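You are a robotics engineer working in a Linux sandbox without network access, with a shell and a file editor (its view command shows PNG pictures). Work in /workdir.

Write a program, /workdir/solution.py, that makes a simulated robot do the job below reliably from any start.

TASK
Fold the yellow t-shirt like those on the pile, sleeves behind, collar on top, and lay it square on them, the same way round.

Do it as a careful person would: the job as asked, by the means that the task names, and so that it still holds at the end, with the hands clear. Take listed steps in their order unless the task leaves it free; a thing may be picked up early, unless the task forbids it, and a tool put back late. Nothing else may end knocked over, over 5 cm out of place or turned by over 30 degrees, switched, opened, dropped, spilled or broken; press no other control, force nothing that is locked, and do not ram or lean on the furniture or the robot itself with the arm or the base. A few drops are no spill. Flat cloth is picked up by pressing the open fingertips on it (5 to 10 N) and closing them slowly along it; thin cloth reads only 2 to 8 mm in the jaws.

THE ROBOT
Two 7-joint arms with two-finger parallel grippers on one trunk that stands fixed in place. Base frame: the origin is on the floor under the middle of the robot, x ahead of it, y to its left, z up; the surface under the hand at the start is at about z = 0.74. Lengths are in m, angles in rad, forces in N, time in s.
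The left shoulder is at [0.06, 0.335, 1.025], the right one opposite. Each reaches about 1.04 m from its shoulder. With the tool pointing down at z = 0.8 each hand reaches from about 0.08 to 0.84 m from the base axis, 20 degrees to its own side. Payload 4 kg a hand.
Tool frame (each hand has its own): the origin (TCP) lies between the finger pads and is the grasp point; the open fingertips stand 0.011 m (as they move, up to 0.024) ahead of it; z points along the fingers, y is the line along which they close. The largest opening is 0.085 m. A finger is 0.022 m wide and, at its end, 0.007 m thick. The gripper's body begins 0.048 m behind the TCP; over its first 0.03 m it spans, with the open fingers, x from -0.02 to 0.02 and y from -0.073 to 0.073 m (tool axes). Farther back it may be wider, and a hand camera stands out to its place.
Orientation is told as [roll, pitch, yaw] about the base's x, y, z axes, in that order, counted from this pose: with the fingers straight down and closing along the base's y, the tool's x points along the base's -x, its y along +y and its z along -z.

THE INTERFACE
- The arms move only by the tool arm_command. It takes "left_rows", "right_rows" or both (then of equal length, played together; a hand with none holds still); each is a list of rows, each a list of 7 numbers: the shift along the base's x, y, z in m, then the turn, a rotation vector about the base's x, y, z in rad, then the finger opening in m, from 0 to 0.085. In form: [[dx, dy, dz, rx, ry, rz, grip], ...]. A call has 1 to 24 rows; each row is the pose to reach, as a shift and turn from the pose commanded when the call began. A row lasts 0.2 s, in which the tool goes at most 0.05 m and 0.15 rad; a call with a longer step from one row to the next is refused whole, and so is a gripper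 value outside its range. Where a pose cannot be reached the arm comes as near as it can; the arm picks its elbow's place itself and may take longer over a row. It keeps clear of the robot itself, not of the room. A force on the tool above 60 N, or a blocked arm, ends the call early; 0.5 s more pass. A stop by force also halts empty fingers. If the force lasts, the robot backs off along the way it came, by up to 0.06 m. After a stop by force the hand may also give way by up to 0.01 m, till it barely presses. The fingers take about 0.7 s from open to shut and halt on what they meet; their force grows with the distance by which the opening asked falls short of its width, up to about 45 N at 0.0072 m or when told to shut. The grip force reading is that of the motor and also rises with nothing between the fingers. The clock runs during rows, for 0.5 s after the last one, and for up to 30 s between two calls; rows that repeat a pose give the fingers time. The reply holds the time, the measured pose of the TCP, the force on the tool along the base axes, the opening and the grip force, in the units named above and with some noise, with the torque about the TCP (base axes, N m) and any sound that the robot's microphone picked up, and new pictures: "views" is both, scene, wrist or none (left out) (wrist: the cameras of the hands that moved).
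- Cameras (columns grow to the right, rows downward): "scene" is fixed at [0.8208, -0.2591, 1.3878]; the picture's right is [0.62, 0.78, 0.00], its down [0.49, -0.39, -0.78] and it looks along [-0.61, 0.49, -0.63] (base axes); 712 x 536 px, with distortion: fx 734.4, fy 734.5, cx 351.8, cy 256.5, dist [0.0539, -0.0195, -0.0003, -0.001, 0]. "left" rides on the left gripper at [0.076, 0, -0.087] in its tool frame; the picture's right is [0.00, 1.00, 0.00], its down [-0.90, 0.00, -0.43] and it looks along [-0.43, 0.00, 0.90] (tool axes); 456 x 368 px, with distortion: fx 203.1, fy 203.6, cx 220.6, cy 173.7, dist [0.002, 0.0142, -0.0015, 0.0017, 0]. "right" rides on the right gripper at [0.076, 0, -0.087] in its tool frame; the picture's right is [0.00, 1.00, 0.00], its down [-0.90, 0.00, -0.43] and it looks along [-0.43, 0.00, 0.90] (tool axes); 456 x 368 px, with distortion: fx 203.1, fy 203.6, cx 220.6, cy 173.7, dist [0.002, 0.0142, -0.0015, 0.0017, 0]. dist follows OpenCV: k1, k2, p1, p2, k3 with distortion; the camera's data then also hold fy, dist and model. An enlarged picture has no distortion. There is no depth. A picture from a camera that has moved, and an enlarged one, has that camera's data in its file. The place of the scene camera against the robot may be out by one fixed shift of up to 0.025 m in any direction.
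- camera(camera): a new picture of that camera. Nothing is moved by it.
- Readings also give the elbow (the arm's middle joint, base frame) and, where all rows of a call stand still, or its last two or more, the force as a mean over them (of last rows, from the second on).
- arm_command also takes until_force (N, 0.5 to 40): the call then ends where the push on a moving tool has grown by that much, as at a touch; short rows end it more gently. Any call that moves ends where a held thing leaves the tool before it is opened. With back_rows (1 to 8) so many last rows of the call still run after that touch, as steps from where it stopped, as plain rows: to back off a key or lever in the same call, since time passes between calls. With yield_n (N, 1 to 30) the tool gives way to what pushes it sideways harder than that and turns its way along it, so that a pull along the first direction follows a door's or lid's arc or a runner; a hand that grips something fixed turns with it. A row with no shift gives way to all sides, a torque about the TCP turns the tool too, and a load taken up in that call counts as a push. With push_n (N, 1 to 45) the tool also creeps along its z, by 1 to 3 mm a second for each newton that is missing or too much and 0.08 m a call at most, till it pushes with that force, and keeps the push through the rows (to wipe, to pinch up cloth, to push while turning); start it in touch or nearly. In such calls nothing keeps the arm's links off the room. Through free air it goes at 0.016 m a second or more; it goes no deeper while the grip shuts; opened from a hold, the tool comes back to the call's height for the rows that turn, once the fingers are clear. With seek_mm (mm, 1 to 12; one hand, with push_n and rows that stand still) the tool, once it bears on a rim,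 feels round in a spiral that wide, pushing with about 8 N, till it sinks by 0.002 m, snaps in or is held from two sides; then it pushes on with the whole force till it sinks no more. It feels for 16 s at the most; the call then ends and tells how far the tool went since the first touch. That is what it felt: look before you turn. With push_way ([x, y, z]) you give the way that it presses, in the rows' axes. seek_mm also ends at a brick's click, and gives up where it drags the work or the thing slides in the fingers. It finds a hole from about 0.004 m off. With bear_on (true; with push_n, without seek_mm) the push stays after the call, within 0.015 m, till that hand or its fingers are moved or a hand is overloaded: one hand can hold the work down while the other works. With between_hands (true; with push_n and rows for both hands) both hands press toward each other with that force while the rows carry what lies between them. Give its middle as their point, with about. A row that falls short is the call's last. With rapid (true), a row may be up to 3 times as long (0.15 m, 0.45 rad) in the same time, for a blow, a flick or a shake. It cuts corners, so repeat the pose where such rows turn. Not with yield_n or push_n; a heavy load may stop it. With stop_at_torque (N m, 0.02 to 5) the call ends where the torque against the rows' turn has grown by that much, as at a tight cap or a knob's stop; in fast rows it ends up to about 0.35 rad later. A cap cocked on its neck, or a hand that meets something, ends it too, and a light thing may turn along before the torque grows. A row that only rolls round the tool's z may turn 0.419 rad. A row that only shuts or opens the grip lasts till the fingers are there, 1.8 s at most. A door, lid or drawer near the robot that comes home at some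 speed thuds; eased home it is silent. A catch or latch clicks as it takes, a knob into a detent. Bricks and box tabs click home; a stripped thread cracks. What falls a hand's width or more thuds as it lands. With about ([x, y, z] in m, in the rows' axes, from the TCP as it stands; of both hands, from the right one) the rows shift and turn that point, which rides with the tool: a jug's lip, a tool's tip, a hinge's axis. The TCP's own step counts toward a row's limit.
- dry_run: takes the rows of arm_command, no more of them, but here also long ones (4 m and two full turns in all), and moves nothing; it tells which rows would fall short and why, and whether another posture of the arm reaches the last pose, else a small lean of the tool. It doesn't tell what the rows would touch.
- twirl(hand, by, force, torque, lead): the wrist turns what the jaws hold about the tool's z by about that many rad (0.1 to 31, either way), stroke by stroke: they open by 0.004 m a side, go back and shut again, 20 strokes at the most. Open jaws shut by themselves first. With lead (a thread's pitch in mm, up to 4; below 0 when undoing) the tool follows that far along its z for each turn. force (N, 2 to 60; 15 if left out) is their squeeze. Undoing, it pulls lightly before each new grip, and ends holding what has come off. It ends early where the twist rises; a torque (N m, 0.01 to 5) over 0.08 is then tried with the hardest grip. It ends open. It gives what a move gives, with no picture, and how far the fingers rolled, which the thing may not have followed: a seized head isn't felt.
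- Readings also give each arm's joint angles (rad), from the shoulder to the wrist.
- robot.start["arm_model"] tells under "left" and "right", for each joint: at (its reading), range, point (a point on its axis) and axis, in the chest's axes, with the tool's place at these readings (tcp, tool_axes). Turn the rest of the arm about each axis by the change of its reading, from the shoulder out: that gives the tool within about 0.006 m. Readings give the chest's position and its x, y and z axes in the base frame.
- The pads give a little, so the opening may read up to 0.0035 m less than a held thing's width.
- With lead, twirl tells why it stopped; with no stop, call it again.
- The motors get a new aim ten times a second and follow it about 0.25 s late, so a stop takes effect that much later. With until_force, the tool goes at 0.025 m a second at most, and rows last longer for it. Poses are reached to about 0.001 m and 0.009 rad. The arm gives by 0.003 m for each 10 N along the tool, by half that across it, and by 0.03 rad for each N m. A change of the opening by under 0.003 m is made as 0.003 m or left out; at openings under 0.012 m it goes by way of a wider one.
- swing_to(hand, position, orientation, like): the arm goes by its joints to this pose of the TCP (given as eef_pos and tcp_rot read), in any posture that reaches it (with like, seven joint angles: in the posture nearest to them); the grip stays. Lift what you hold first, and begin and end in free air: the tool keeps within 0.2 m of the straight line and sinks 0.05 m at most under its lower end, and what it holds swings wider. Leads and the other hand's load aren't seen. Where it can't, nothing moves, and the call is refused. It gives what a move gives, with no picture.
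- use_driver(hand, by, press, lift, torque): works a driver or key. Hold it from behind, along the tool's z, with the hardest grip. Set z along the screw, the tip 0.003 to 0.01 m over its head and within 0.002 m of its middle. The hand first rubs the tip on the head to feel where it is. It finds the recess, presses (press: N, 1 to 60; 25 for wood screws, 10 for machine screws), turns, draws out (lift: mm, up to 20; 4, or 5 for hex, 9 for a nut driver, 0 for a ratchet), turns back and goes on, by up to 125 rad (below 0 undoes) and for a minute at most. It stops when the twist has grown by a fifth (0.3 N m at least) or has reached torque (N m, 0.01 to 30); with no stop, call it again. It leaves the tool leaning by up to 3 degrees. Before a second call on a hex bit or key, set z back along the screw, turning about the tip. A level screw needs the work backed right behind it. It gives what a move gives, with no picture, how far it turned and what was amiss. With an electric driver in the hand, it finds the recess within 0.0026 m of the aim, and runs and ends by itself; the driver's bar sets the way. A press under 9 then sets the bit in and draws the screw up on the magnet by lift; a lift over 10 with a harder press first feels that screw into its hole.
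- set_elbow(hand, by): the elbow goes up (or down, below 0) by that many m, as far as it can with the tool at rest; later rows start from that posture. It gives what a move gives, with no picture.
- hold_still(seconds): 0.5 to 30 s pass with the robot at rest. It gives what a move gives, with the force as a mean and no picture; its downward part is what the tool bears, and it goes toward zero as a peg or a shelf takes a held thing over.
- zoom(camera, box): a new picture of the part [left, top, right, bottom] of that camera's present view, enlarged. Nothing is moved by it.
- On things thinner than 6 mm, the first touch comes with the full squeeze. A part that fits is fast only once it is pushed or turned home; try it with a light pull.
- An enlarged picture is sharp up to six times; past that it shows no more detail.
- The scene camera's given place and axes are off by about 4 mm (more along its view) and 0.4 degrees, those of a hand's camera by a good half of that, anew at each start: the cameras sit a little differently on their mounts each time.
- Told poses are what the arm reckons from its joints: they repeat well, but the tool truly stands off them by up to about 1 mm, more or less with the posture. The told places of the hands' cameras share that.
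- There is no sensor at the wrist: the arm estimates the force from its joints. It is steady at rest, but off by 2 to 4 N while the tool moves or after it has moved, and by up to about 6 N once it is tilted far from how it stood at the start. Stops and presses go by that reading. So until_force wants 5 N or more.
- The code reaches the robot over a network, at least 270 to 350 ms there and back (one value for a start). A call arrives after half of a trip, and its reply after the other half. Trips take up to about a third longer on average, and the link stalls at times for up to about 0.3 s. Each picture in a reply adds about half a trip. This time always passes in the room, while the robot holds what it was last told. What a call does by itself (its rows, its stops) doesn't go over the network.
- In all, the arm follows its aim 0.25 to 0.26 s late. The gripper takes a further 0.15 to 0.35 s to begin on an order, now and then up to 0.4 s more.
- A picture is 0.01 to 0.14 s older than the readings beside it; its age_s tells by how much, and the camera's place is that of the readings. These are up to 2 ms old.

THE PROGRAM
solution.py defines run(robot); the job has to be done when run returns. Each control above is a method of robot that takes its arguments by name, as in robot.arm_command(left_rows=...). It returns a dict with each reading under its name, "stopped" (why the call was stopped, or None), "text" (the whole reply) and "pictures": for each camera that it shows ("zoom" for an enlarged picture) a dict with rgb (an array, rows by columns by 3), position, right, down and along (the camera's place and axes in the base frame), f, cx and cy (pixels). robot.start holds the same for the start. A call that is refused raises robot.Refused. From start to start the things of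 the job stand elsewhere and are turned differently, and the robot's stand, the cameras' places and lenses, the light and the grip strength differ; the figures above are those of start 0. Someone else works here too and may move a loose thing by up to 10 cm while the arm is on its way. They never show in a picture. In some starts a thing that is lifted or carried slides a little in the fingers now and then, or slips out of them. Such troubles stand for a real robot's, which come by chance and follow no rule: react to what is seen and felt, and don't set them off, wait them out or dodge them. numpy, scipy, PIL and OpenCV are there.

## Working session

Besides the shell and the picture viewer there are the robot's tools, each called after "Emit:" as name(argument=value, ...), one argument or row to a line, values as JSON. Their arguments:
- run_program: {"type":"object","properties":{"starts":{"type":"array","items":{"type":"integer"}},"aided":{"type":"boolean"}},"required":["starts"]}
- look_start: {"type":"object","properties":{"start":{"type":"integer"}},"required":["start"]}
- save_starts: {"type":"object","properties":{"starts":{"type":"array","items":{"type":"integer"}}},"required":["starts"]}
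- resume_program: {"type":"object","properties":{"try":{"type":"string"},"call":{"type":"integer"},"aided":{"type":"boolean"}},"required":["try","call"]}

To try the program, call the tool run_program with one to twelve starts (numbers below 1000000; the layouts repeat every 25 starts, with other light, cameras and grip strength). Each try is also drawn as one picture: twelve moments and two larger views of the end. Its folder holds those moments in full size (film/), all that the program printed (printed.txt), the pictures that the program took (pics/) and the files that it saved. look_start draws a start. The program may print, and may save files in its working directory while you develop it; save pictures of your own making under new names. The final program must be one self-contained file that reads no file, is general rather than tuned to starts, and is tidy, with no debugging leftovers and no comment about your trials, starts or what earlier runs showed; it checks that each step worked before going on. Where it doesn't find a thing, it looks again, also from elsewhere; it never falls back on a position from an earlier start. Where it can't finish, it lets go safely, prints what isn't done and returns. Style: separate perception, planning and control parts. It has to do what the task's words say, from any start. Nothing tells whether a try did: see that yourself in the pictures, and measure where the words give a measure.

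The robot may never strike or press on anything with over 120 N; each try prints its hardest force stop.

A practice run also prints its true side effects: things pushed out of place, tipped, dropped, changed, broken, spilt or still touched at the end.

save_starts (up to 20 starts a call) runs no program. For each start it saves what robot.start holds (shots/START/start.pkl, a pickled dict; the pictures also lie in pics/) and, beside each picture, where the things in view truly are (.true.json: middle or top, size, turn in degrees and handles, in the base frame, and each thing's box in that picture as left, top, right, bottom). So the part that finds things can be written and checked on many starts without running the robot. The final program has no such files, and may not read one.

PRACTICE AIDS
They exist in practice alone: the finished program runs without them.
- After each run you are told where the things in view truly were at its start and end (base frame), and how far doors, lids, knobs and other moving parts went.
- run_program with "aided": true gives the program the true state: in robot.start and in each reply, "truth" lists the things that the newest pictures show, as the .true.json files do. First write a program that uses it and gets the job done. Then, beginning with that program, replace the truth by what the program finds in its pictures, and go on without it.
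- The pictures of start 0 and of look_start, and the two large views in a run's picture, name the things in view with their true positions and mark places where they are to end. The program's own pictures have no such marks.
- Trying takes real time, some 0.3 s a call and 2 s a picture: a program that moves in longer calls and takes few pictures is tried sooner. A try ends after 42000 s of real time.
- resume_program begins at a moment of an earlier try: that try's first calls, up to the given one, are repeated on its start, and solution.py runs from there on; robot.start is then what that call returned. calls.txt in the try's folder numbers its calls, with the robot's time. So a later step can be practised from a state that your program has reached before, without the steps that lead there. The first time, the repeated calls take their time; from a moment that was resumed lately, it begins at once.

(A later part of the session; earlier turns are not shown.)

```bash
cd /workdir; cat src/b_see.py
```

```text
# ======================================================================== perception

CELL = 0.002
CORNER = np.array([1.20, 0.90])
SHAPE = (550, 1050)
GRID = CORNER - np.moveaxis(np.indices(SHAPE), 0, -1) * CELL

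Table = namedtuple('Table', 'front left')
Box = namedtuple('Box', 'frame length width fill')
Edge = namedtuple('Edge', 'left right inward flaw')
Shirt = namedtuple('Shirt', 'frame length width outline')
Collar = namedtuple('Collar', 'clarity point')


def project(picture, points):
    """Pixel columns and rows of base-frame points, and whether the gripper may hide them."""
    d = np.asarray(points, float) - picture['position']
    depth = np.maximum(d @ picture['along'], 1e-3)
    x, y = d @ picture['right'] / depth, d @ picture['down'] / depth
    hidden = y > 0.10 + 0.5 * np.maximum(abs(x) - 0.6, 0)
    if 'dist' in picture:
        k1, k2, p1, p2, k3 = picture['dist']
        r2 = np.minimum(x * x + y * y, 3.0)
        g = 1 + r2 * (k1 + r2 * (k2 + r2 * k3))
        x, y = (x * g + 2 * p1 * x * y + p2 * (r2 + 2 * x * x),
                y * g + p1 * (r2 + 2 * y * y) + 2 * p2 * x * y)
    return picture['cx'] + picture['f'] * x, picture['cy'] + picture.get('fy', picture['f']) * y, hidden


def top_view(picture, z, grid=GRID):
    """A hand camera's picture laid onto the plane at height z, and where it surely shows that plane."""
    u, v, hidden = project(picture, np.dstack([grid, np.full(grid.shape[:2], z)]))
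    rgb = cv2.remap(picture['rgb'], u.astype('f4'), v.astype('f4'), cv2.INTER_LINEAR).astype('f4')
    rows, columns = picture['rgb'].shape[:2]
    inside = (u > 1) & (u < columns - 2) & (v > 1) & (v < rows - 2)
    return rgb * inside[..., None], inside & ~hidden


def is_yellow(rgb):
    return np.minimum(rgb[..., 0], rgb[..., 1]) - rgb[..., 2] > np.minimum(0.25 * (rgb.max(-1) + 25), 42)


def is_blue(rgb):
    return rgb[..., 2] > 1.25 * rgb[..., 0] + 10


def cloth_mask(pictures, z):
    """The cells at height z that are yellow in every picture that shows them."""
    yes, no = np.zeros(SHAPE, bool), np.zeros(SHAPE, bool)
    for picture in pictures:
        rgb, seen = top_view(picture, z)
        yellow = is_yellow(rgb)
        yes |= yellow
        no |= seen & ~yellow
    return cv2.morphologyEx((yes & ~no).astype('u1'), cv2.MORPH_OPEN, np.ones((3, 3)))


def area(outline):
    return cv2.contourArea(outline.astype('f4'))


def centre(outline):
    m = cv2.moments(outline.astype('f4'))
    return np.array([m['m10'], m['m01']]) / m['m00']


def outlines(mask, least=0.012):
    """The outlines of the larger patches, as points on the table in anticlockwise order."""
    found = [CORNER - c[:, 0, ::-1] * CELL for c in cv2.findContours(mask, cv2.RETR_EXTERNAL, cv2.CHAIN_APPROX_NONE)[0]]
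    found = [c for c in found if area(c) > least]
    return [c if cv2.contourArea(c.astype('f4'), True) > 0 else c[::-1] for c in found]


def find_table(pictures):
    """The front and left edges of the bluish top that surrounds the cloth."""
    top = np.zeros(SHAPE, 'u1')
    for picture in pictures:
        rgb, seen = top_view(picture, TABLE_Z)
        rgb = cv2.blur(rgb, (5, 5)) + 1
        cloth = is_yellow(rgb)
        gap = cv2.distanceTransform((~cloth).astype('u1'), cv2.DIST_L2, 3) * CELL
        around = seen & (gap > 0.02) & (gap < 0.05)
        if not around.any():
            continue
        blueness = np.log(rgb[..., 2] ** 2 / (rgb[..., 0] * rgb[..., 1]))
        top |= cloth | (blueness > np.median(blueness[around]) - 0.3) & (rgb[..., 2] > 0.55 * np.median(rgb[around][:, 2]))
    found = outlines(cv2.morphologyEx(top, cv2.MORPH_OPEN, np.ones((15, 15))), 0.3)
    if not found:
        return None
    x, y = max(found, key=area).T
    return Table(float(np.percentile(x, 10)), float(np.percentile(y, 95)))


def fit_box(outline, axis):
    """The rectangle that most of an outline follows, with its u axis the one nearest to axis."""
    best = None
    for angle in heading(axis) + np.arange(-45, 45, 1.0):
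        local = Frame((0, 0), direction(angle)).local(outline)
        low, high = np.percentile(local, [9, 91], axis=0)
        gaps = np.minimum(abs(local - low), abs(local - high)).min(1)
        cost = np.minimum(gaps, 0.012).mean()
        if best is None or cost < best[0]:
            best = cost, angle, low, high
    _, angle, low, high = best
    frame = Frame(Frame((0, 0), direction(angle)).point(*(low + high) / 2), direction(angle))
    length, width = high - low
    return Box(frame, length, width, area(outline) / np.prod(np.ptp(frame.local(outline), axis=0)))


def long_axis(outline):
    m = cv2.moments(outline.astype('f4'))
    return direction(np.degrees(np.arctan2(2 * m['mu11'], m['mu20'] - m['mu02'])) / 2)


def tip(outline, way, inset):
    """A point just inside the outline where it reaches farthest in a direction."""
    reach = outline @ way
    near = outline[reach > reach.max() - 0.005]
    side = np.median(near @ across(way))
    return way * (reach.max() - inset) + across(way) * side


def find_hem(outline):
    """The edge most like a hem: straight, as wide, with square corners, and rather on the far side."""
    best = None
    count = len(outline)
    for angle in range(-180, 180, 4):
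        out = direction(angle)
        first, last = (int(np.argmax(outline @ (out + side * 0.6 * across(out)))) for side in (-1, 1))
        right, left = outline[first], outline[last]
        width = distance(left, right)
        if not 0.22 < width < 0.41:
            continue
        frame = Frame((left + right) / 2, -across(left - right))
        local = frame.local(outline)
        along = local[np.arange(first, first + (last - first) % count + 1) % count]
        sides = [local[(start + step * np.arange(15, 45)) % count] for start, step in ((first, -1), (last, 1))]
        flaw = (2 * abs(along[:, 0]).mean() + np.mean([abs(abs(side[:, 1]) - width / 2).mean() for side in sides])
                + 0.25 * max(abs(width - HEM_WIDTH) - 0.02, 0) + 0.006 * (abs(angle) > 48))
        if flaw < (best.flaw if best else 0.05):
            best = Edge(left, right, -frame.axis, flaw)
    return best


def measure_shirt(outline, axis):
    """A shirt that lies out lengthwise; its frame runs from between the collar's tips to the middle of the hem."""
    frame = Frame(centre(outline), axis)
    for _ in range(2):
        u, v = frame.local(outline).T
        first = np.argmin(u)
        second = np.argmin(u + (abs(abs(v - v[first]) - COLLAR_WIDTH) > 0.03))
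        neck = (outline[first] + outline[second]) / 2
        end = np.median(u[u > u.max() - 0.03])
        sides = v[abs(u - end + 0.05) < 0.03]
        hem = frame.point(end, (sides.max() + sides.min()) / 2)
        frame = Frame(neck, hem - neck)
    return Shirt(frame, distance(hem, neck), np.ptp(sides), outline)


def recentred(shirt, half):
    """With its left side folded, a shirt's middle line meets the hem half the folded width from that side."""
    if not 2 * half + 0.035 < shirt.width < HEM_WIDTH - 0.035:
        return shirt
    hem = shirt.frame.point(shirt.length, shirt.width / 2 - half)
    return shirt._replace(frame=Frame(shirt.frame.origin, hem - shirt.frame.origin))


def flanks(shirt, side):
    """How far one side stands off the middle line, at even steps from the shoulder to the hem."""
    u, v = shirt.frame.local(shirt.outline).T
    return np.array([(side * v)[abs(u - at_u) < 0.02].max(initial=0) for at_u in np.linspace(0.07, shirt.length - 0.03, 10)])


def lies_flat(shirt):
    """Whether a shirt shows its full length and width, with both sleeves out."""
    sides = np.array([flanks(shirt, side) for side in (1, -1)])
    return (abs(shirt.length - SHIRT_LENGTH) < 0.03 and abs(sides[:, 5:] - HEM_WIDTH / 2).max() < 0.022
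            and sides[:, :4].max(1).min() > HEM_WIDTH / 2 + 0.018 and area(shirt.outline) > 0.9 * SHIRT_LENGTH * HEM_WIDTH)


def overhang(outline, box):
    """How far an outline sticks out of a box."""
    return float((abs(box.frame.local(outline)) - (box.length / 2, box.width / 2)).max())


def far_edge(box):
    return Frame(box.frame.point(box.length / 2, 0), box.frame.axis)


def fault_of(outline, box, collar, model):
    """What keeps a folded shirt from being like a model; None if nothing does."""
    note('packet', *box[1:], overhang(outline, box), collar.clarity, box.frame.local(collar.point))
    if max(abs(box.length - model.length), abs(box.width - model.width)) > 0.035:
        return 'it is not of the size of the pile'
    if box.fill < 0.8 or overhang(outline, box) > 0.025:
        return 'it is not square'
    if collar.clarity < 0.9 or abs(box.frame.local(collar.point)[1]) > 0.04:
        return 'its collar does not show in the middle'
    return None


def has_moved(picture, outline, point):
    """Whether a close picture shows table inside an outline, or cloth well outside it, around a point."""
    grid = np.asarray(point) + (np.moveaxis(np.indices((35, 35)), 0, -1) - 17) * 0.004
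    rgb, seen = top_view(picture, TABLE_Z + 0.01, grid)
    contour = outline.astype('f4')
    depth = np.reshape([cv2.pointPolygonTest(contour, xy, True) for xy in grid.reshape(-1, 2).tolist()], seen.shape)
    wrong = seen & ((depth > 0.012) & is_blue(rgb) | (depth < -0.025) & is_yellow(rgb))
    note('moved', int(wrong.sum()), int(seen.sum()))
    return wrong.sum() > 12


def find_collar(picture, z, edge):
    """How clearly the deep neckline of a shirt's front shows at an edge whose frame points outward, and its lowest point."""
    grid = edge.origin + (np.moveaxis(np.indices((150, 260)), 0, -1) - 130) * 0.001 @ np.array([edge.axis, edge.left])
    rgb, _ = top_view(picture, z, grid)
    cloth = cv2.erode(is_yellow(rgb).astype('u1'), np.ones((11, 11))) > 0
    best = Collar(0.0, edge.origin)
    if cloth.mean() < 0.3:
        return best
    shade = np.log(rgb[..., 0] + rgb[..., 1] + 1)
    seams = cv2.GaussianBlur(shade, (0, 0), 4.0) - cv2.GaussianBlur(shade, (0, 0), 1.2)
    seams = np.clip(seams / (np.percentile(abs(seams[cloth]), 60) + 1e-6), -3, 3) * cloth
    s = np.linspace(-1, 1, 60)
    for half, power, skew in product((40, 45, 50, 55), (1.8, 2.2, 2.6), (-8, -4, 0, 4, 8)):
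        curve = np.rint([25 + 40 * abs(s) ** power, 75 + half * s + skew * s * s]).astype(int).T
        pieces = np.array([seams[row:row + 60, column:column + 111] for row, column in curve]).reshape(6, 10, 60, 111).mean(1)
        clarity = np.sort(pieces, axis=0)[:4].mean(0)
        row, column = np.unravel_index(np.argmax(clarity), clarity.shape)
        if clarity[row, column] > best.clarity:
            best = Collar(float(clarity[row, column]), grid[25 + row, 75 + column])
    return best


def zoom_box(picture, points):
    """The part of a picture, in its own proportions, that shows some points."""
    pixels = np.array(project(picture, points)[:2]).T
    size = np.array(picture['rgb'].shape[1::-1])
    half = size * np.clip((np.ptp(pixels, axis=0) / size).max(), 0.2, 1.0) / 2
    middle = np.clip((pixels.min(0) + pixels.max(0)) / 2, half, size - half)
    return [int(x) for x in (*middle - half, *middle + half)]
```

```bash
cd /workdir; cat src/c_plan.py
```

```text
# ======================================================================== planning
# A pose is [x, y, z, turn, lean x, lean y, opening], with angles in degrees. The fingers point down,
# leaning by so much toward x and y. The camera is on the side of the heading turn, and the fingers
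# close across that heading.

UPPER_ARM, FOREARM, HAND = 0.421, 0.314, 0.31
FINGERTIP = 0.02
REACH = 0.975

Site = namedtuple('Site', 'y near hem')
Plan = namedtuple('Plan', 'grips path spots')


def swing_rotation(lean):
    return Rotation.from_rotvec(at(-across(lean), 0), degrees=True)


def tool_axes(pose):
    return (swing_rotation(pose[4:6]) * Rotation.from_euler('z', pose[3], degrees=True)).as_matrix() @ np.diag([1.0, -1.0, -1.0])


def pointing(lean):
    angle = np.radians(np.linalg.norm(lean))
    return at(unit(lean) * np.sin(angle), -np.cos(angle))


def fingertips(pose):
    return pose[:3] + FINGERTIP * pointing(pose[4:6])


def tilt_of(pose):
    """How far the fingers lean toward the camera's side."""
    return float(pose[4:6] @ direction(pose[3]))


def bearing(hand, point):
    return heading(np.asarray(point[:2]) - SHOULDER[hand][:2])


def unwrapped(hand, point, turn, most=180):
    towards = bearing(hand, point)
    return towards + np.clip(wrap(turn - towards), -most, most)


def strain(hand, tips, lean):
    """Above 0 where the arm would be too stretched, too folded or its wrist too bent."""
    z = pointing(lean)
    wrist = tips - (HAND + FINGERTIP) * z - SHOULDER[hand]
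    d = np.linalg.norm(wrist)
    if not 0.27 < d < 0.70:
        return max(d - 0.70, 0.27 - d) * 10
    a = (UPPER_ARM ** 2 - FOREARM ** 2 + d * d) / (2 * d)
    elbow = wrist / d * a + unit([0, 0, 1] - wrist * wrist[2] / d ** 2) * np.sqrt(UPPER_ARM ** 2 - a * a)
    return max(np.degrees(np.arccos(np.clip(unit(wrist - elbow) @ z, -1, 1))) / 108 - 1, 0)


def reaching(hand, tips, turn, wished, opening):
    """The pose that has the fingertips at a point; the hand leans on from the lean wished as far as its reach needs."""
    out = direction(bearing(hand, tips))
    leans = (wished + extra * out for extra in sorted(range(-40, 91, 2), key=abs))
    lean = min((lean for lean in leans if np.linalg.norm(lean) < 90), key=lambda lean: strain(hand, tips, lean))
    return np.array([*tips - FINGERTIP * pointing(lean), unwrapped(hand, tips, turn, 135), *lean, opening])


def holding(hand, xy, z, turn, tilt=0, opening=0.0):
    return reaching(hand, at(xy, z), turn, tilt * direction(turn), opening)


def moved(hand, pose, shift, opening=None):
    return reaching(hand, fingertips(pose) + shift, pose[3], pose[4:6], pose[6] if opening is None else opening)


def level_angles(hand, tips, turn, tilt):
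    """The turn and tilt nearest to those wished in which both fingertips reach a point at one height."""
    turn, towards = unwrapped(hand, tips, turn, 130), bearing(hand, tips)
    options = [(t, k) for t in np.linspace(turn, towards, 13) for k in tilt + np.arange(-60, 61, 3) if -21 <= k <= 58]
    return min(options, key=lambda o: 1000 * strain(hand, tips, o[1] * direction(o[0])) + abs(o[0] - turn) + abs(o[1] - tilt))


def pinching(hand, xy, z, turn, tilt=0, opening=0.04):
    """The pose in which the open fingertips press on cloth that lies on a surface at height z."""
    turn, tilt = level_angles(hand, at(xy, z), turn, tilt)
    ahead = 0.024 - 0.93 * (0.0572 - np.sqrt(0.0572 ** 2 - (max(opening, 0.01) / 2 - 0.005) ** 2))
    sin, cos = np.sin(np.radians(tilt)), np.cos(np.radians(tilt))
    back = ahead * sin - 0.011 * cos * np.clip(tilt / 15, -1, 1)
    return np.array([*np.asarray(xy) - direction(turn) * back, z + 0.001 + ahead * cos + 0.011 * abs(sin),
                     turn, *tilt * direction(turn), opening])


def viewing(hand, xy, z=1.22, tilt=12, turn=0):
    return holding(hand, xy, z, turn, tilt, 0.085)


def shifted(pose, shift, opening=None):
    return np.array([*pose[:3] + shift, *pose[3:6], pose[6] if opening is None else opening])


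def raised(hand, pose, rise):
    return moved(hand, pose, [0, 0, rise])


def abreast(middle, half, z, tilt=0):
    """Poses for both hands, side by side about a point."""
    points = {hand: np.add(middle, [0, SIDE[hand] * half]) for hand in HANDS}
    return {hand: holding(hand, xy, z, 0.6 * bearing(hand, xy), tilt) for hand, xy in points.items()}


def work_site(table, pile):
    """Where the shirt is folded: its middle line between the pile and the table's end, and its near and far limits."""
    y = np.clip(0, max(pile.origin[1] + 0.42, table.left - 0.5), table.left - 0.28)
    return Site(y, max(table.front, 0.235) + 0.07, np.clip(0.83, table.front + 0.52, table.front + TABLE_DEPTH - 0.06))


def end_grip(hand, outline, way):
    """The pinch on the end of a heap that reaches farthest in a direction."""
    return pinching(hand, tip(outline, way, 0.005), TABLE_Z, heading(way), -12, 0.045)


def end_ways(outline, slant):
    """The directions in which the hands look for two opposite ends of a heap, at a slant to its length."""
    way = direction(heading(long_axis(outline)) + slant)
    return {hand: way * (side if way[1] > 0 else -side) for hand, side in SIDE.items()}


def outer_grip(outline):
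    """The hand and the pinch for the point in reach that sticks out of a heap most."""
    middle = centre(outline)
    options = [(hand, point) for point in outline[::10] for hand in HANDS]
    hand, point = max(options, key=lambda o: distance(o[1], middle) - 0.05 * abs(bearing(*o)) / 90
                      - 3 * max(distance(at(o[1], TABLE_Z), SHOULDER[o[0]]) - 0.85, 0))
    return hand, pinching(hand, point + 0.005 * unit(middle - point), TABLE_Z, heading(point - middle), -12, 0.045)


def hem_grips(hem):
    """The pinches just inside the two corners of a hem."""
    line = unit(hem.left - hem.right)
    spots = [hem.left + 0.015 * (hem.inward - line), hem.right + 0.015 * (hem.inward + line)]
    facing = np.sign(line[1])
    return {hand: pinching(hand, xy, TABLE_Z, heading(-facing * hem.inward)) for hand, xy in zip(HANDS, spots[::int(facing) or 1])}


def side_grips(shirt, same, bite):
    """The hand of one side takes the hem's corner there, and the other hand the end of the sleeve; gives points and pinches."""
    frame, side, other = shirt.frame, SIDE[same], OTHER[same]
    u, v = frame.local(shirt.outline).T
    corner = shirt.outline[np.argmax(u + side * v)] - 0.014 * frame.axis - 0.008 * side * frame.left
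    sleeve = tip(shirt.outline[u < shirt.length / 2], side * frame.left, 0.010)
    return {same: (corner, pinching(same, corner, TABLE_Z, bearing(same, corner), 0, bite)),
            other: (sleeve, pinching(other, sleeve, TABLE_Z, bearing(other, sleeve), 39, bite))}


def plan_side_fold(shirt, same, half):
    """Fold what stands out on one side over a line half the folded width from the middle."""
    frame, side = shirt.frame, SIDE[same]
    grips, spots = {}, {}
    for hand, (xy, grip) in side_grips(shirt, same, 0.022).items():
        u, v = frame.local(xy)
        line = half if hand == same else half + 0.006
        if side * v > line + 0.02:
            gathered = grip[6] / 4 * abs(direction(grip[3]) @ frame.axis)
            grips[hand], spots[hand] = grip, frame.point(u, side * (2 * line + gathered) - v)
    path = []
    for share, rise in ((0.08, 0.45), (0.28, 0.9), (0.5, 1.0), (0.72, 0.85), (0.92, 0.3), (1.0, 0.0)):
        path.append({'step': 0.04})
        for hand, grip in grips.items():
            start, end = fingertips(grip), at(spots[hand], TABLE_Z + 0.022)
            tips = start + share * (end - start)
            path[-1][hand] = holding(hand, tips[:2], tips[2] + rise * max(distance(start, end) / 4, 0.02), grip[3], tilt_of(grip))
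    return Plan(grips, path, spots)


def plan_turning_over(shirt, site):
    """Lift a flat shirt by its left side and lay it down toward the right, like a page."""
    grips = {hand: grip for hand, (_, grip) in side_grips(shirt, 'left', 0.045).items()}

    def both(y, z):
        return {hand: holding(hand, [fingertips(grip)[0], site.y + y], z, grip[3], tilt_of(grip)) for hand, grip in grips.items()}
    return Plan(grips, [both(0.16, 0.85), both(0.12, 1.17), both(0.17, 1.15), both(-0.17, 0.80), both(-0.2, 0.765)], None)


def plan_half_fold(strip):
    """Take the shoulders, with the fingers closing along the strip, and carry them over to the hem."""
    frame = strip.frame
    u, v = frame.local(strip.outline).T
    shoulders = {}
    for hand, side in SIDE.items():
        off = side * min(0.082, flanks(strip, side)[0] - 0.015)
        shoulders[hand] = u[abs(v - off) < 0.004].min() + 0.012, off
    grips = {hand: pinching(hand, frame.point(*shoulders[hand]), TABLE_Z, frame.heading + 90 * SIDE[hand]) for hand in HANDS}
    start = np.mean([shoulder[0] for shoulder in shoulders.values()])
    end = strip.length - start - 0.002
    stations = ((start + 0.02, 0.045), (start + 0.09, 0.12), (start + 0.17, 0.165), (end - 0.143, 0.155), (end - 0.048, 0.065), (end, 0.025))
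    path = [{hand: holding(hand, frame.point(along, shoulders[hand][1] - 0.003 * SIDE[hand]), TABLE_Z + rise, grip[3], tilt_of(grip))
             for hand, grip in grips.items()} for along, rise in stations]
    return Plan(grips, path, None)


def plan_laying(outline, packet, pile, top):
    """Lift the folded shirt by its far corners, set its fold on the pile's near edge and lay the rest down away from it."""
    source, target = packet.frame, pile.frame
    u, v = source.local(outline).T
    turns = {'left': np.clip(bearing('left', target.point(0.095, 0.08)) - target.heading, -70, -35), 'right': 50}
    tilts = {'left': 48, 'right': 33}
    bite, places, grips = V['carry'], {}, {}
    for hand, side in SIDE.items():
        far = u[abs(side * v - packet.width / 2 + 0.025) < 0.008].max(initial=0) - 0.001
        flank = (side * v)[abs(u - far + 0.035) < 0.012].max(initial=0) - 0.001
        inset = 0.011 + abs(across(direction(turns[hand]))) * (bite / 2 - 0.015 + V['deep'])
        places[hand] = np.array([far - inset[0], side * (flank - inset[1])])
        grips[hand] = pinching(hand, source.point(*places[hand]), TABLE_Z, source.heading + turns[hand], tilts[hand], bite)
    start = np.mean([place[0] for place in places.values()])
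    hang = start + packet.length / 2
    near = -pile.length / 2
    end = near + hang

    def point(frame, hand, along):
        return frame.point(along + places[hand][0] - start, places[hand][1] - SIDE[hand] * V['slack'] - 0.004)

    def both(frame, along, z, step=0.047):
        return {'step': step, **{hand: holding(hand, point(frame, hand, along), z, grip[3] - source.heading + frame.heading, tilt_of(grip))
                                 for hand, grip in grips.items()}}
    path = [both(source, start - 0.015, TABLE_Z + 0.05), both(source, start - 0.08, TABLE_Z + 0.15), both(source, start - 0.17, top + hang + 0.05),
            both(target, near + 0.003, top + hang + 0.04, 0.035), both(target, near, top + hang + 0.005, 0.035),
            both(target, end - hang / 2, top + hang * 0.58, 0.035), both(target, end - 0.02, top + 0.045, 0.035), both(target, end, top + 0.02, 0.035)]
    return Plan(grips, path, {hand: point(target, hand, end) for hand in HANDS})


def patting(hands, xy, z):
    """The hand and the pose that lay the fingers flattest over a point."""
    for tilt, turn, hand in product((75, 69, 63, 57, 51, 45, 36, 27), (0, -25, 25, -50, 50), hands):
        way = direction(bearing(hand, xy) + turn)
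        tips = at(xy + 0.035 * way, z + 0.011)
        wrist = tips - (HAND + FINGERTIP) * pointing(tilt * way)
        if distance(wrist + [0, 0, 0.08], SHOULDER[hand]) > 0.32 and not any(strain(hand, tips + [0, 0, rise], tilt * way) for rise in (0, 0.08)):
            return hand, np.array([*tips - FINGERTIP * pointing(tilt * way), heading(way), *tilt * way, 0.04])
    return None, None


def push_poses(contact, normal, shift):
    """Waypoints in which the right hand's open fingers, side by side and leaning clear, push a side of the pile; or None."""
    ahead = abs(wrap(heading(normal) - bearing('right', contact + shift / 2))) < 90
    turn = unwrapped('right', contact, heading(normal if ahead else -normal))
    tilts = sorted(range(6, 49, 3), key=lambda tilt: abs(tilt - 21)) if ahead else range(-6, 37, 3)
    start, end = contact - 0.045 * normal, contact + shift - 0.011 * normal
    ways = []
    for xy, rise, step in ((start, 0.05, 0.047), (start, 0.006, 0.025), (contact - 0.02 * normal, 0.006, 0.047),
                           (end, 0.006, 0.02), (end - 0.03 * normal, 0.01, 0.047)):
        tilt = next((tilt for tilt in tilts if not strain('right', at(xy, TABLE_Z + 0.015), tilt * direction(turn))), None)
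        if tilt is None:
            return None
        lean = tilt * direction(turn)
        tips = at(xy, TABLE_Z + rise + 0.011 * abs(np.sin(np.radians(tilt))))
        ways.append({'right': np.array([*tips - 0.011 * pointing(lean), turn, *lean, 0.085]), 'step': step})
    return ways


def next_push(pile, target):
    """The waypoints of the next push that brings the pile toward a target, and the pile after it; or None."""
    frame = pile.frame
    error = target - frame.origin
    sides = [(sign * normal, size / 2 + 0.005) for normal, size in ((frame.axis, pile.length), (frame.left, pile.width)) for sign in (1, -1)]
    for normal, half in sorted(sides, key=lambda side: -side[0] @ error):
        way = direction(heading(normal) + np.clip(wrap(heading(error) - heading(normal)), -20, 20))
        shift = way * min(error @ way, error @ normal / (way @ normal))
        ways = error @ normal > 0.01 and push_poses(frame.origin - way * half / (way @ normal), normal, shift)
        if ways:
            return ways, pile._replace(frame=Frame(frame.origin + shift, frame.axis))
    return None


def can_push(pile, target, table, keep_off):
    """Whether two pushes slide the pile there, on the table and clear of some points."""
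    for _ in range(2):
        push = distance(pile.frame.origin, target) > 0.015 and next_push(pile, target)
        if push:
            pile = push[1]
            if (corners(pile.frame, pile.length, pile.width)[:, 0].min() < table.front - 0.01
                    or abs(pile.frame.local(keep_off)).max(1).min() < 0.15):
                return False
    return distance(pile.frame.origin, target) <= 0.015


def in_reach(frame, slack=0.0):
    """Whether the left hand reaches all along the left side of a pile, and passes in front of the right arm there."""
    stretch = max(distance(at(frame.point(u, 0.08), z), SHOULDER['left']) for u, z in ((0.095, 0.79), (-0.11, 1.0)))
    nearest = 0.24 + 0.0065 * frame.heading + 0.6 * max(-0.5 - frame.origin[1], 0)
    return stretch < REACH + slack and frame.origin[0] > nearest - slack and abs(frame.heading) < 55


def place_in_reach(pile, table, keep_off):
    """The nearest place in reach of both hands to which the pile can be pushed, and from which it can be pushed back."""
    frame = pile.frame
    shifts = np.mgrid[-0.3:0.151:0.01, 0:0.451:0.01].reshape(2, -1).T.round(3)
    for shift in sorted(shifts, key=lambda s: np.hypot(1.2 * s[0], s[1]) + 0.4 * min(abs(s @ frame.axis), abs(s @ frame.left))):
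        place = pile._replace(frame=Frame(frame.origin + shift, frame.axis))
        if (in_reach(place.frame) and can_push(pile, place.frame.origin, table, keep_off)
                and can_push(place, frame.origin, table, [[0, 0]])):
            return place.frame.origin
    return None
```

```bash
cd /workdir; cat src/d_arms.py
```

```text
# ======================================================================== control

class Spoiled(Exception):
    """A step went wrong, and the shirt has to be spread out anew."""


class Stuck(Exception):
    """The job cannot be finished."""


class Arms:
    """Moves of the two arms, told as poses and waypoints."""

    TOLD = np.diag([-1.0, 1.0, -1.0])

    def __init__(self, robot):
        self.robot = robot
        self.state = robot.start
        self.opening = {hand: 0.085 for hand in HANDS}
        self.farthest = np.inf

    def axes(self, hand):
        return Rotation.from_euler('xyz', self.state[hand + '_tcp_rot']).as_matrix() @ self.TOLD

    def pose(self, hand):
        position, axes = self.state[hand + '_eef_pos'], self.axes(hand)
        lean = unit(axes[:2, 2]) * np.degrees(np.arccos(np.clip(-axes[2, 2], -1, 1)))
        turn = heading(swing_rotation(lean).inv().apply(axes[:, 0]))
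        return np.array([*position, unwrapped(hand, position, turn), *lean, self.opening[hand]])

    def shut(self):
        return [hand for hand in HANDS if self.opening[hand] < 0.005]

    def holds(self, hand):
        return self.state[hand + '_opening'] > 0.0012

    def push_up(self, hand):
        return self.state[hand + '_wrist_force'][2]

    def photo(self, hand):
        return self.robot.camera(camera=hand)['pictures'][hand]

    def close_up(self, hand, picture, points):
        return self.robot.zoom(camera=hand, box=zoom_box(picture, points))['pictures']['zoom']

    def swing(self, hand, pose):
        """Go to a pose by the joints, into a posture with the elbow up and the wrist unwound; by rows if that is refused."""
        angles = Rotation.from_matrix(tool_axes(pose) @ self.TOLD).as_euler('xyz')
        like = [-SIDE[hand] * float(np.radians(bearing(hand, pose))), 0.4, 0.0, 1.5, 0.0, 1.0, 0.0]
        try:
            self.state = self.robot.swing_to(hand=hand, position=pose[:3].tolist(), orientation=angles.tolist(), like=like)
        except self.robot.Refused:
            note('refused')
            self.move({hand: pose})

    def unwind(self, hand):
        """Bring an empty hand's arm back into its plain posture if it has wound itself up."""
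        joints = self.state[hand + '_joint angles']
        if abs(joints[2]) < 1.7 and abs(joints[4]) < 1.5:
            return
        note('unwind', hand, joints)
        here, other = self.pose(hand), self.pose(OTHER[hand])
        xy = [0.47, SIDE[hand] * max(min(SIDE[hand] * here[1], 0.45), SIDE[hand] * other[1] + 0.28)]
        self.move({hand: holding(hand, xy, 0.95, bearing(hand, xy), 30, here[6])})
        self.swing(hand, holding(hand, xy, 0.98, bearing(hand, xy), 15))

    def go(self, poses):
        """Take empty hands to poses in free air."""
        for hand in poses:
            self.unwind(hand)
        self.move(poses)

    def track(self, ways):
        """Poses row by row through waypoints, which name hands and may set 'rows' or 'step'; kept off the wall."""
        now = {hand: self.pose(hand) for hand in HANDS if any(hand in way for way in ways)}
        track = []
        for way in ways:
            goal = {hand: way.get(hand, pose) for hand, pose in now.items()}
            goal = {hand: shifted(pose, [min(self.farthest - fingertips(pose)[0], 0), 0, 0]) for hand, pose in goal.items()}
            step, count = way.get('step', 0.047), way.get('rows', 1)
            for hand in now:
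                turns = Rotation.from_matrix([tool_axes(pose) for pose in np.linspace(now[hand], goal[hand], 7)])
                count = max(count, distance(now[hand][:3], goal[hand][:3]) / step,
                            6 * (turns[1:] * turns[:-1].inv()).magnitude().max() / 0.14)
            count = int(np.ceil(count))
            track += [{hand: now[hand] + (goal[hand] - now[hand]) * k / count for hand in now} for k in range(1, count + 1)]
            now = goal
        return track

    def rows(self, hand, poses):
        origin, axes = self.pose(hand)[:3], self.axes(hand)
        return [[*(pose[:3] - origin).tolist(), *Rotation.from_matrix(tool_axes(pose) @ axes.T).as_rotvec().tolist(),
                 float(np.clip(pose[6], 0, 0.085))] for pose in poses]

    def move(self, *ways, **options):
        """Follow waypoints, going on past rows that fall short; False if the arms were stopped."""
        misses = 0
        while ways and misses < 6:
            track = self.track(ways)
            part, hands = track[:24], list(track[0])
            rows = {hand + '_rows': self.rows(hand, [row[hand] for row in part]) for hand in hands}
            self.state = self.robot.arm_command(**rows, **options)
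            gaps = [max(distance(self.pose(hand)[:3], row[hand][:3]) for hand in hands) for row in part]
            arrived = gaps[-1] < 0.015 and not self.state['stopped']
            last = len(part) - 1 if arrived else int(np.argmin(gaps))
            self.opening.update({hand: part[last][hand][6] for hand in hands})
            if self.state['stopped']:
                return False
            misses += not arrived
            ways = track[last + 1:] if arrived or len(track) == 1 else track[min(last + 1 + misses, len(track) - 1):]
        return True

    def carry(self, *ways, **options):
        """Follow waypoints with pinched cloth, and make sure that it is still held."""
        if not self.move(*ways, **options):
            raise Spoiled(f"the arms were stopped: {self.state['stopped']}")
        if not all(self.holds(hand) for hand in self.shut()):
            raise Spoiled('the cloth slipped out of the fingers')

    def deliver(self, *ways):
        """Carry cloth to where it is to be released, and make sure that the hands got there."""
        self.carry(*ways)
        if any(distance(self.pose(hand)[:3], ways[-1][hand][:3]) > 0.04 for hand in self.shut()):
            raise Spoiled('the hands did not get to their place')

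    def touch(self, hand, pose, clearance, force):
        """Lower a hand toward a pose until it bears on something, and lift it again; gives how far above the pose that was."""
        above = {hand: shifted(pose, [0, 0, clearance])}
        self.move({hand: raised(hand, pose, clearance + 0.05)}, above)
        before = self.push_up(hand)
        self.move({hand: pose}, until_force=force)
        height = self.pose(hand)[2] - pose[2] + max(self.push_up(hand) - before, 0) / 10000
        note('touch', height, self.push_up(hand) - before)
        self.move(above, {hand: raised(hand, pose, clearance + 0.05)})
        return height

    def press(self, grips, least):
        """Set the fingertips down at the grips and correct their height until each presses gently."""
        before = {hand: self.push_up(hand) for hand in grips}
        if not self.move({**{hand: shifted(pose, [0, 0, 0.02]) for hand, pose in grips.items()}, 'step': 0.035}, {**grips, 'rows': 2}):
            return False
        for _ in range(2):
            forces = {hand: self.push_up(hand) - before[hand] for hand in grips}
            note('press', {h: round(f, 1) for h, f in forces.items()})
            if all(least < force < 16 for force in forces.values()):
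                break
            self.move({hand: shifted(self.pose(hand), [0, 0, np.clip((force - 9) / 2500, -0.004, 0.004) - force / 3300])
                       for hand, force in forces.items()})
        return True

    def pinch(self, grips, middle, least=2.5):
        """Press the fingertips on the cloth and shut them; an empty hand tries again nearer to the cloth's middle."""
        for _ in range(3):
            if not self.press(grips, least):
                break
            self.move({hand: shifted(self.pose(hand), 0, 0.0) for hand in grips})
            grips = {hand: shifted(pose, at(0.008 * unit(middle - pose[:2]), 0)) for hand, pose in grips.items() if not self.holds(hand)}
            if not grips:
                return True
            note('empty', *grips)
            self.move({hand: shifted(self.pose(hand), [0, 0, 0.04]) for hand in grips},
                      {**{hand: shifted(pose, [0, 0, 0.04]) for hand, pose in grips.items()}, 'rows': 4})
        return False

    def let_go(self, hands, onward=(0, 0), rise=0.03):
        """Open the fingers, draw them on a little so that the cloth drops flat, and lift them."""
        poses = {hand: self.pose(hand) for hand in hands}
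        drawn = {hand: moved(hand, pose, at(onward, rise), 0.035) for hand, pose in poses.items()}
        self.move({hand: shifted(pose, [0, 0, 0.001], 0.035) for hand, pose in poses.items()},
                  {**{hand: shifted(pose, [0, 0, 0.003], 0.035) for hand, pose in poses.items()}, 'rows': 4},
                  {**drawn, 'step': 0.025 if rise < 0.02 else 0.047},
                  {hand: raised(hand, pose, 0.11 - rise) for hand, pose in drawn.items()})

    def smooth_open(self, spots, z, opening):
        """Set pinched cloth down on a surface at height z and open the fingers along it, which spreads the pinch."""
        now = {hand: self.pose(hand) for hand in spots}

        def low(z, opening, rows=1):
            return {**{hand: pinching(hand, xy, z, now[hand][3], tilt_of(now[hand]), opening) for hand, xy in spots.items()}, 'rows': rows}
        self.move(low(z, 0.0, 2))
        if not self.move(low(z, 0.02, 2), low(z, opening, 5), low(z, opening, 2), low(z + 0.05, opening),
                         {hand: raised(hand, low(z, opening)[hand], 0.12) for hand in spots}):
            self.let_go(spots)

    def stroke_open(self, spots, outward, z0, z1, opening):
        now = {hand: self.pose(hand) for hand in spots}

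        def low(z, opening, out=0.0, **more):
            return {**{hand: pinching(hand, xy + out * outward[hand], z, now[hand][3], tilt_of(now[hand]), opening) for hand, xy in spots.items()}, **more}
        self.move(low(z0, 0.0, rows=2))
        if not self.move(low(z0, 0.02, rows=2), low(z0, opening, rows=3), low(z0, opening, rows=2), low(z1, opening), low(z1, opening, 1.0, step=0.015),
                         {hand: raised(hand, low(z1, opening, 1.0)[hand], 0.11) for hand in spots}):
            self.let_go(spots)

    def shake(self):
        """Shake what hangs from the hands to and fro."""
        poses = {hand: self.pose(hand) for hand in self.shut()}
        self.carry(*({**{hand: shifted(pose, [dx, 0, 0]) for hand, pose in poses.items()}, 'step': 0.14}
                     for dx in (0.06, -0.06, 0.06, -0.06, 0.06, -0.06, 0, 0, 0)), rapid=True)

    def pull_taut(self, middle, z, most):
        """Draw the hands apart until the cloth between them is taut; gives the half distance at which it barely is."""
        self.move(abreast(middle, most, z, 15), until_force=5)
        left, right = (fingertips(self.pose(hand)) for hand in HANDS)
        tension = np.subtract(self.state['left_wrist_force'], self.state['right_wrist_force']) @ unit(right - left) / 2
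        note('taut', distance(left, right) / 2, tension)
        return distance(left, right) / 2 - max(tension - 1.5, 0) / 600
```

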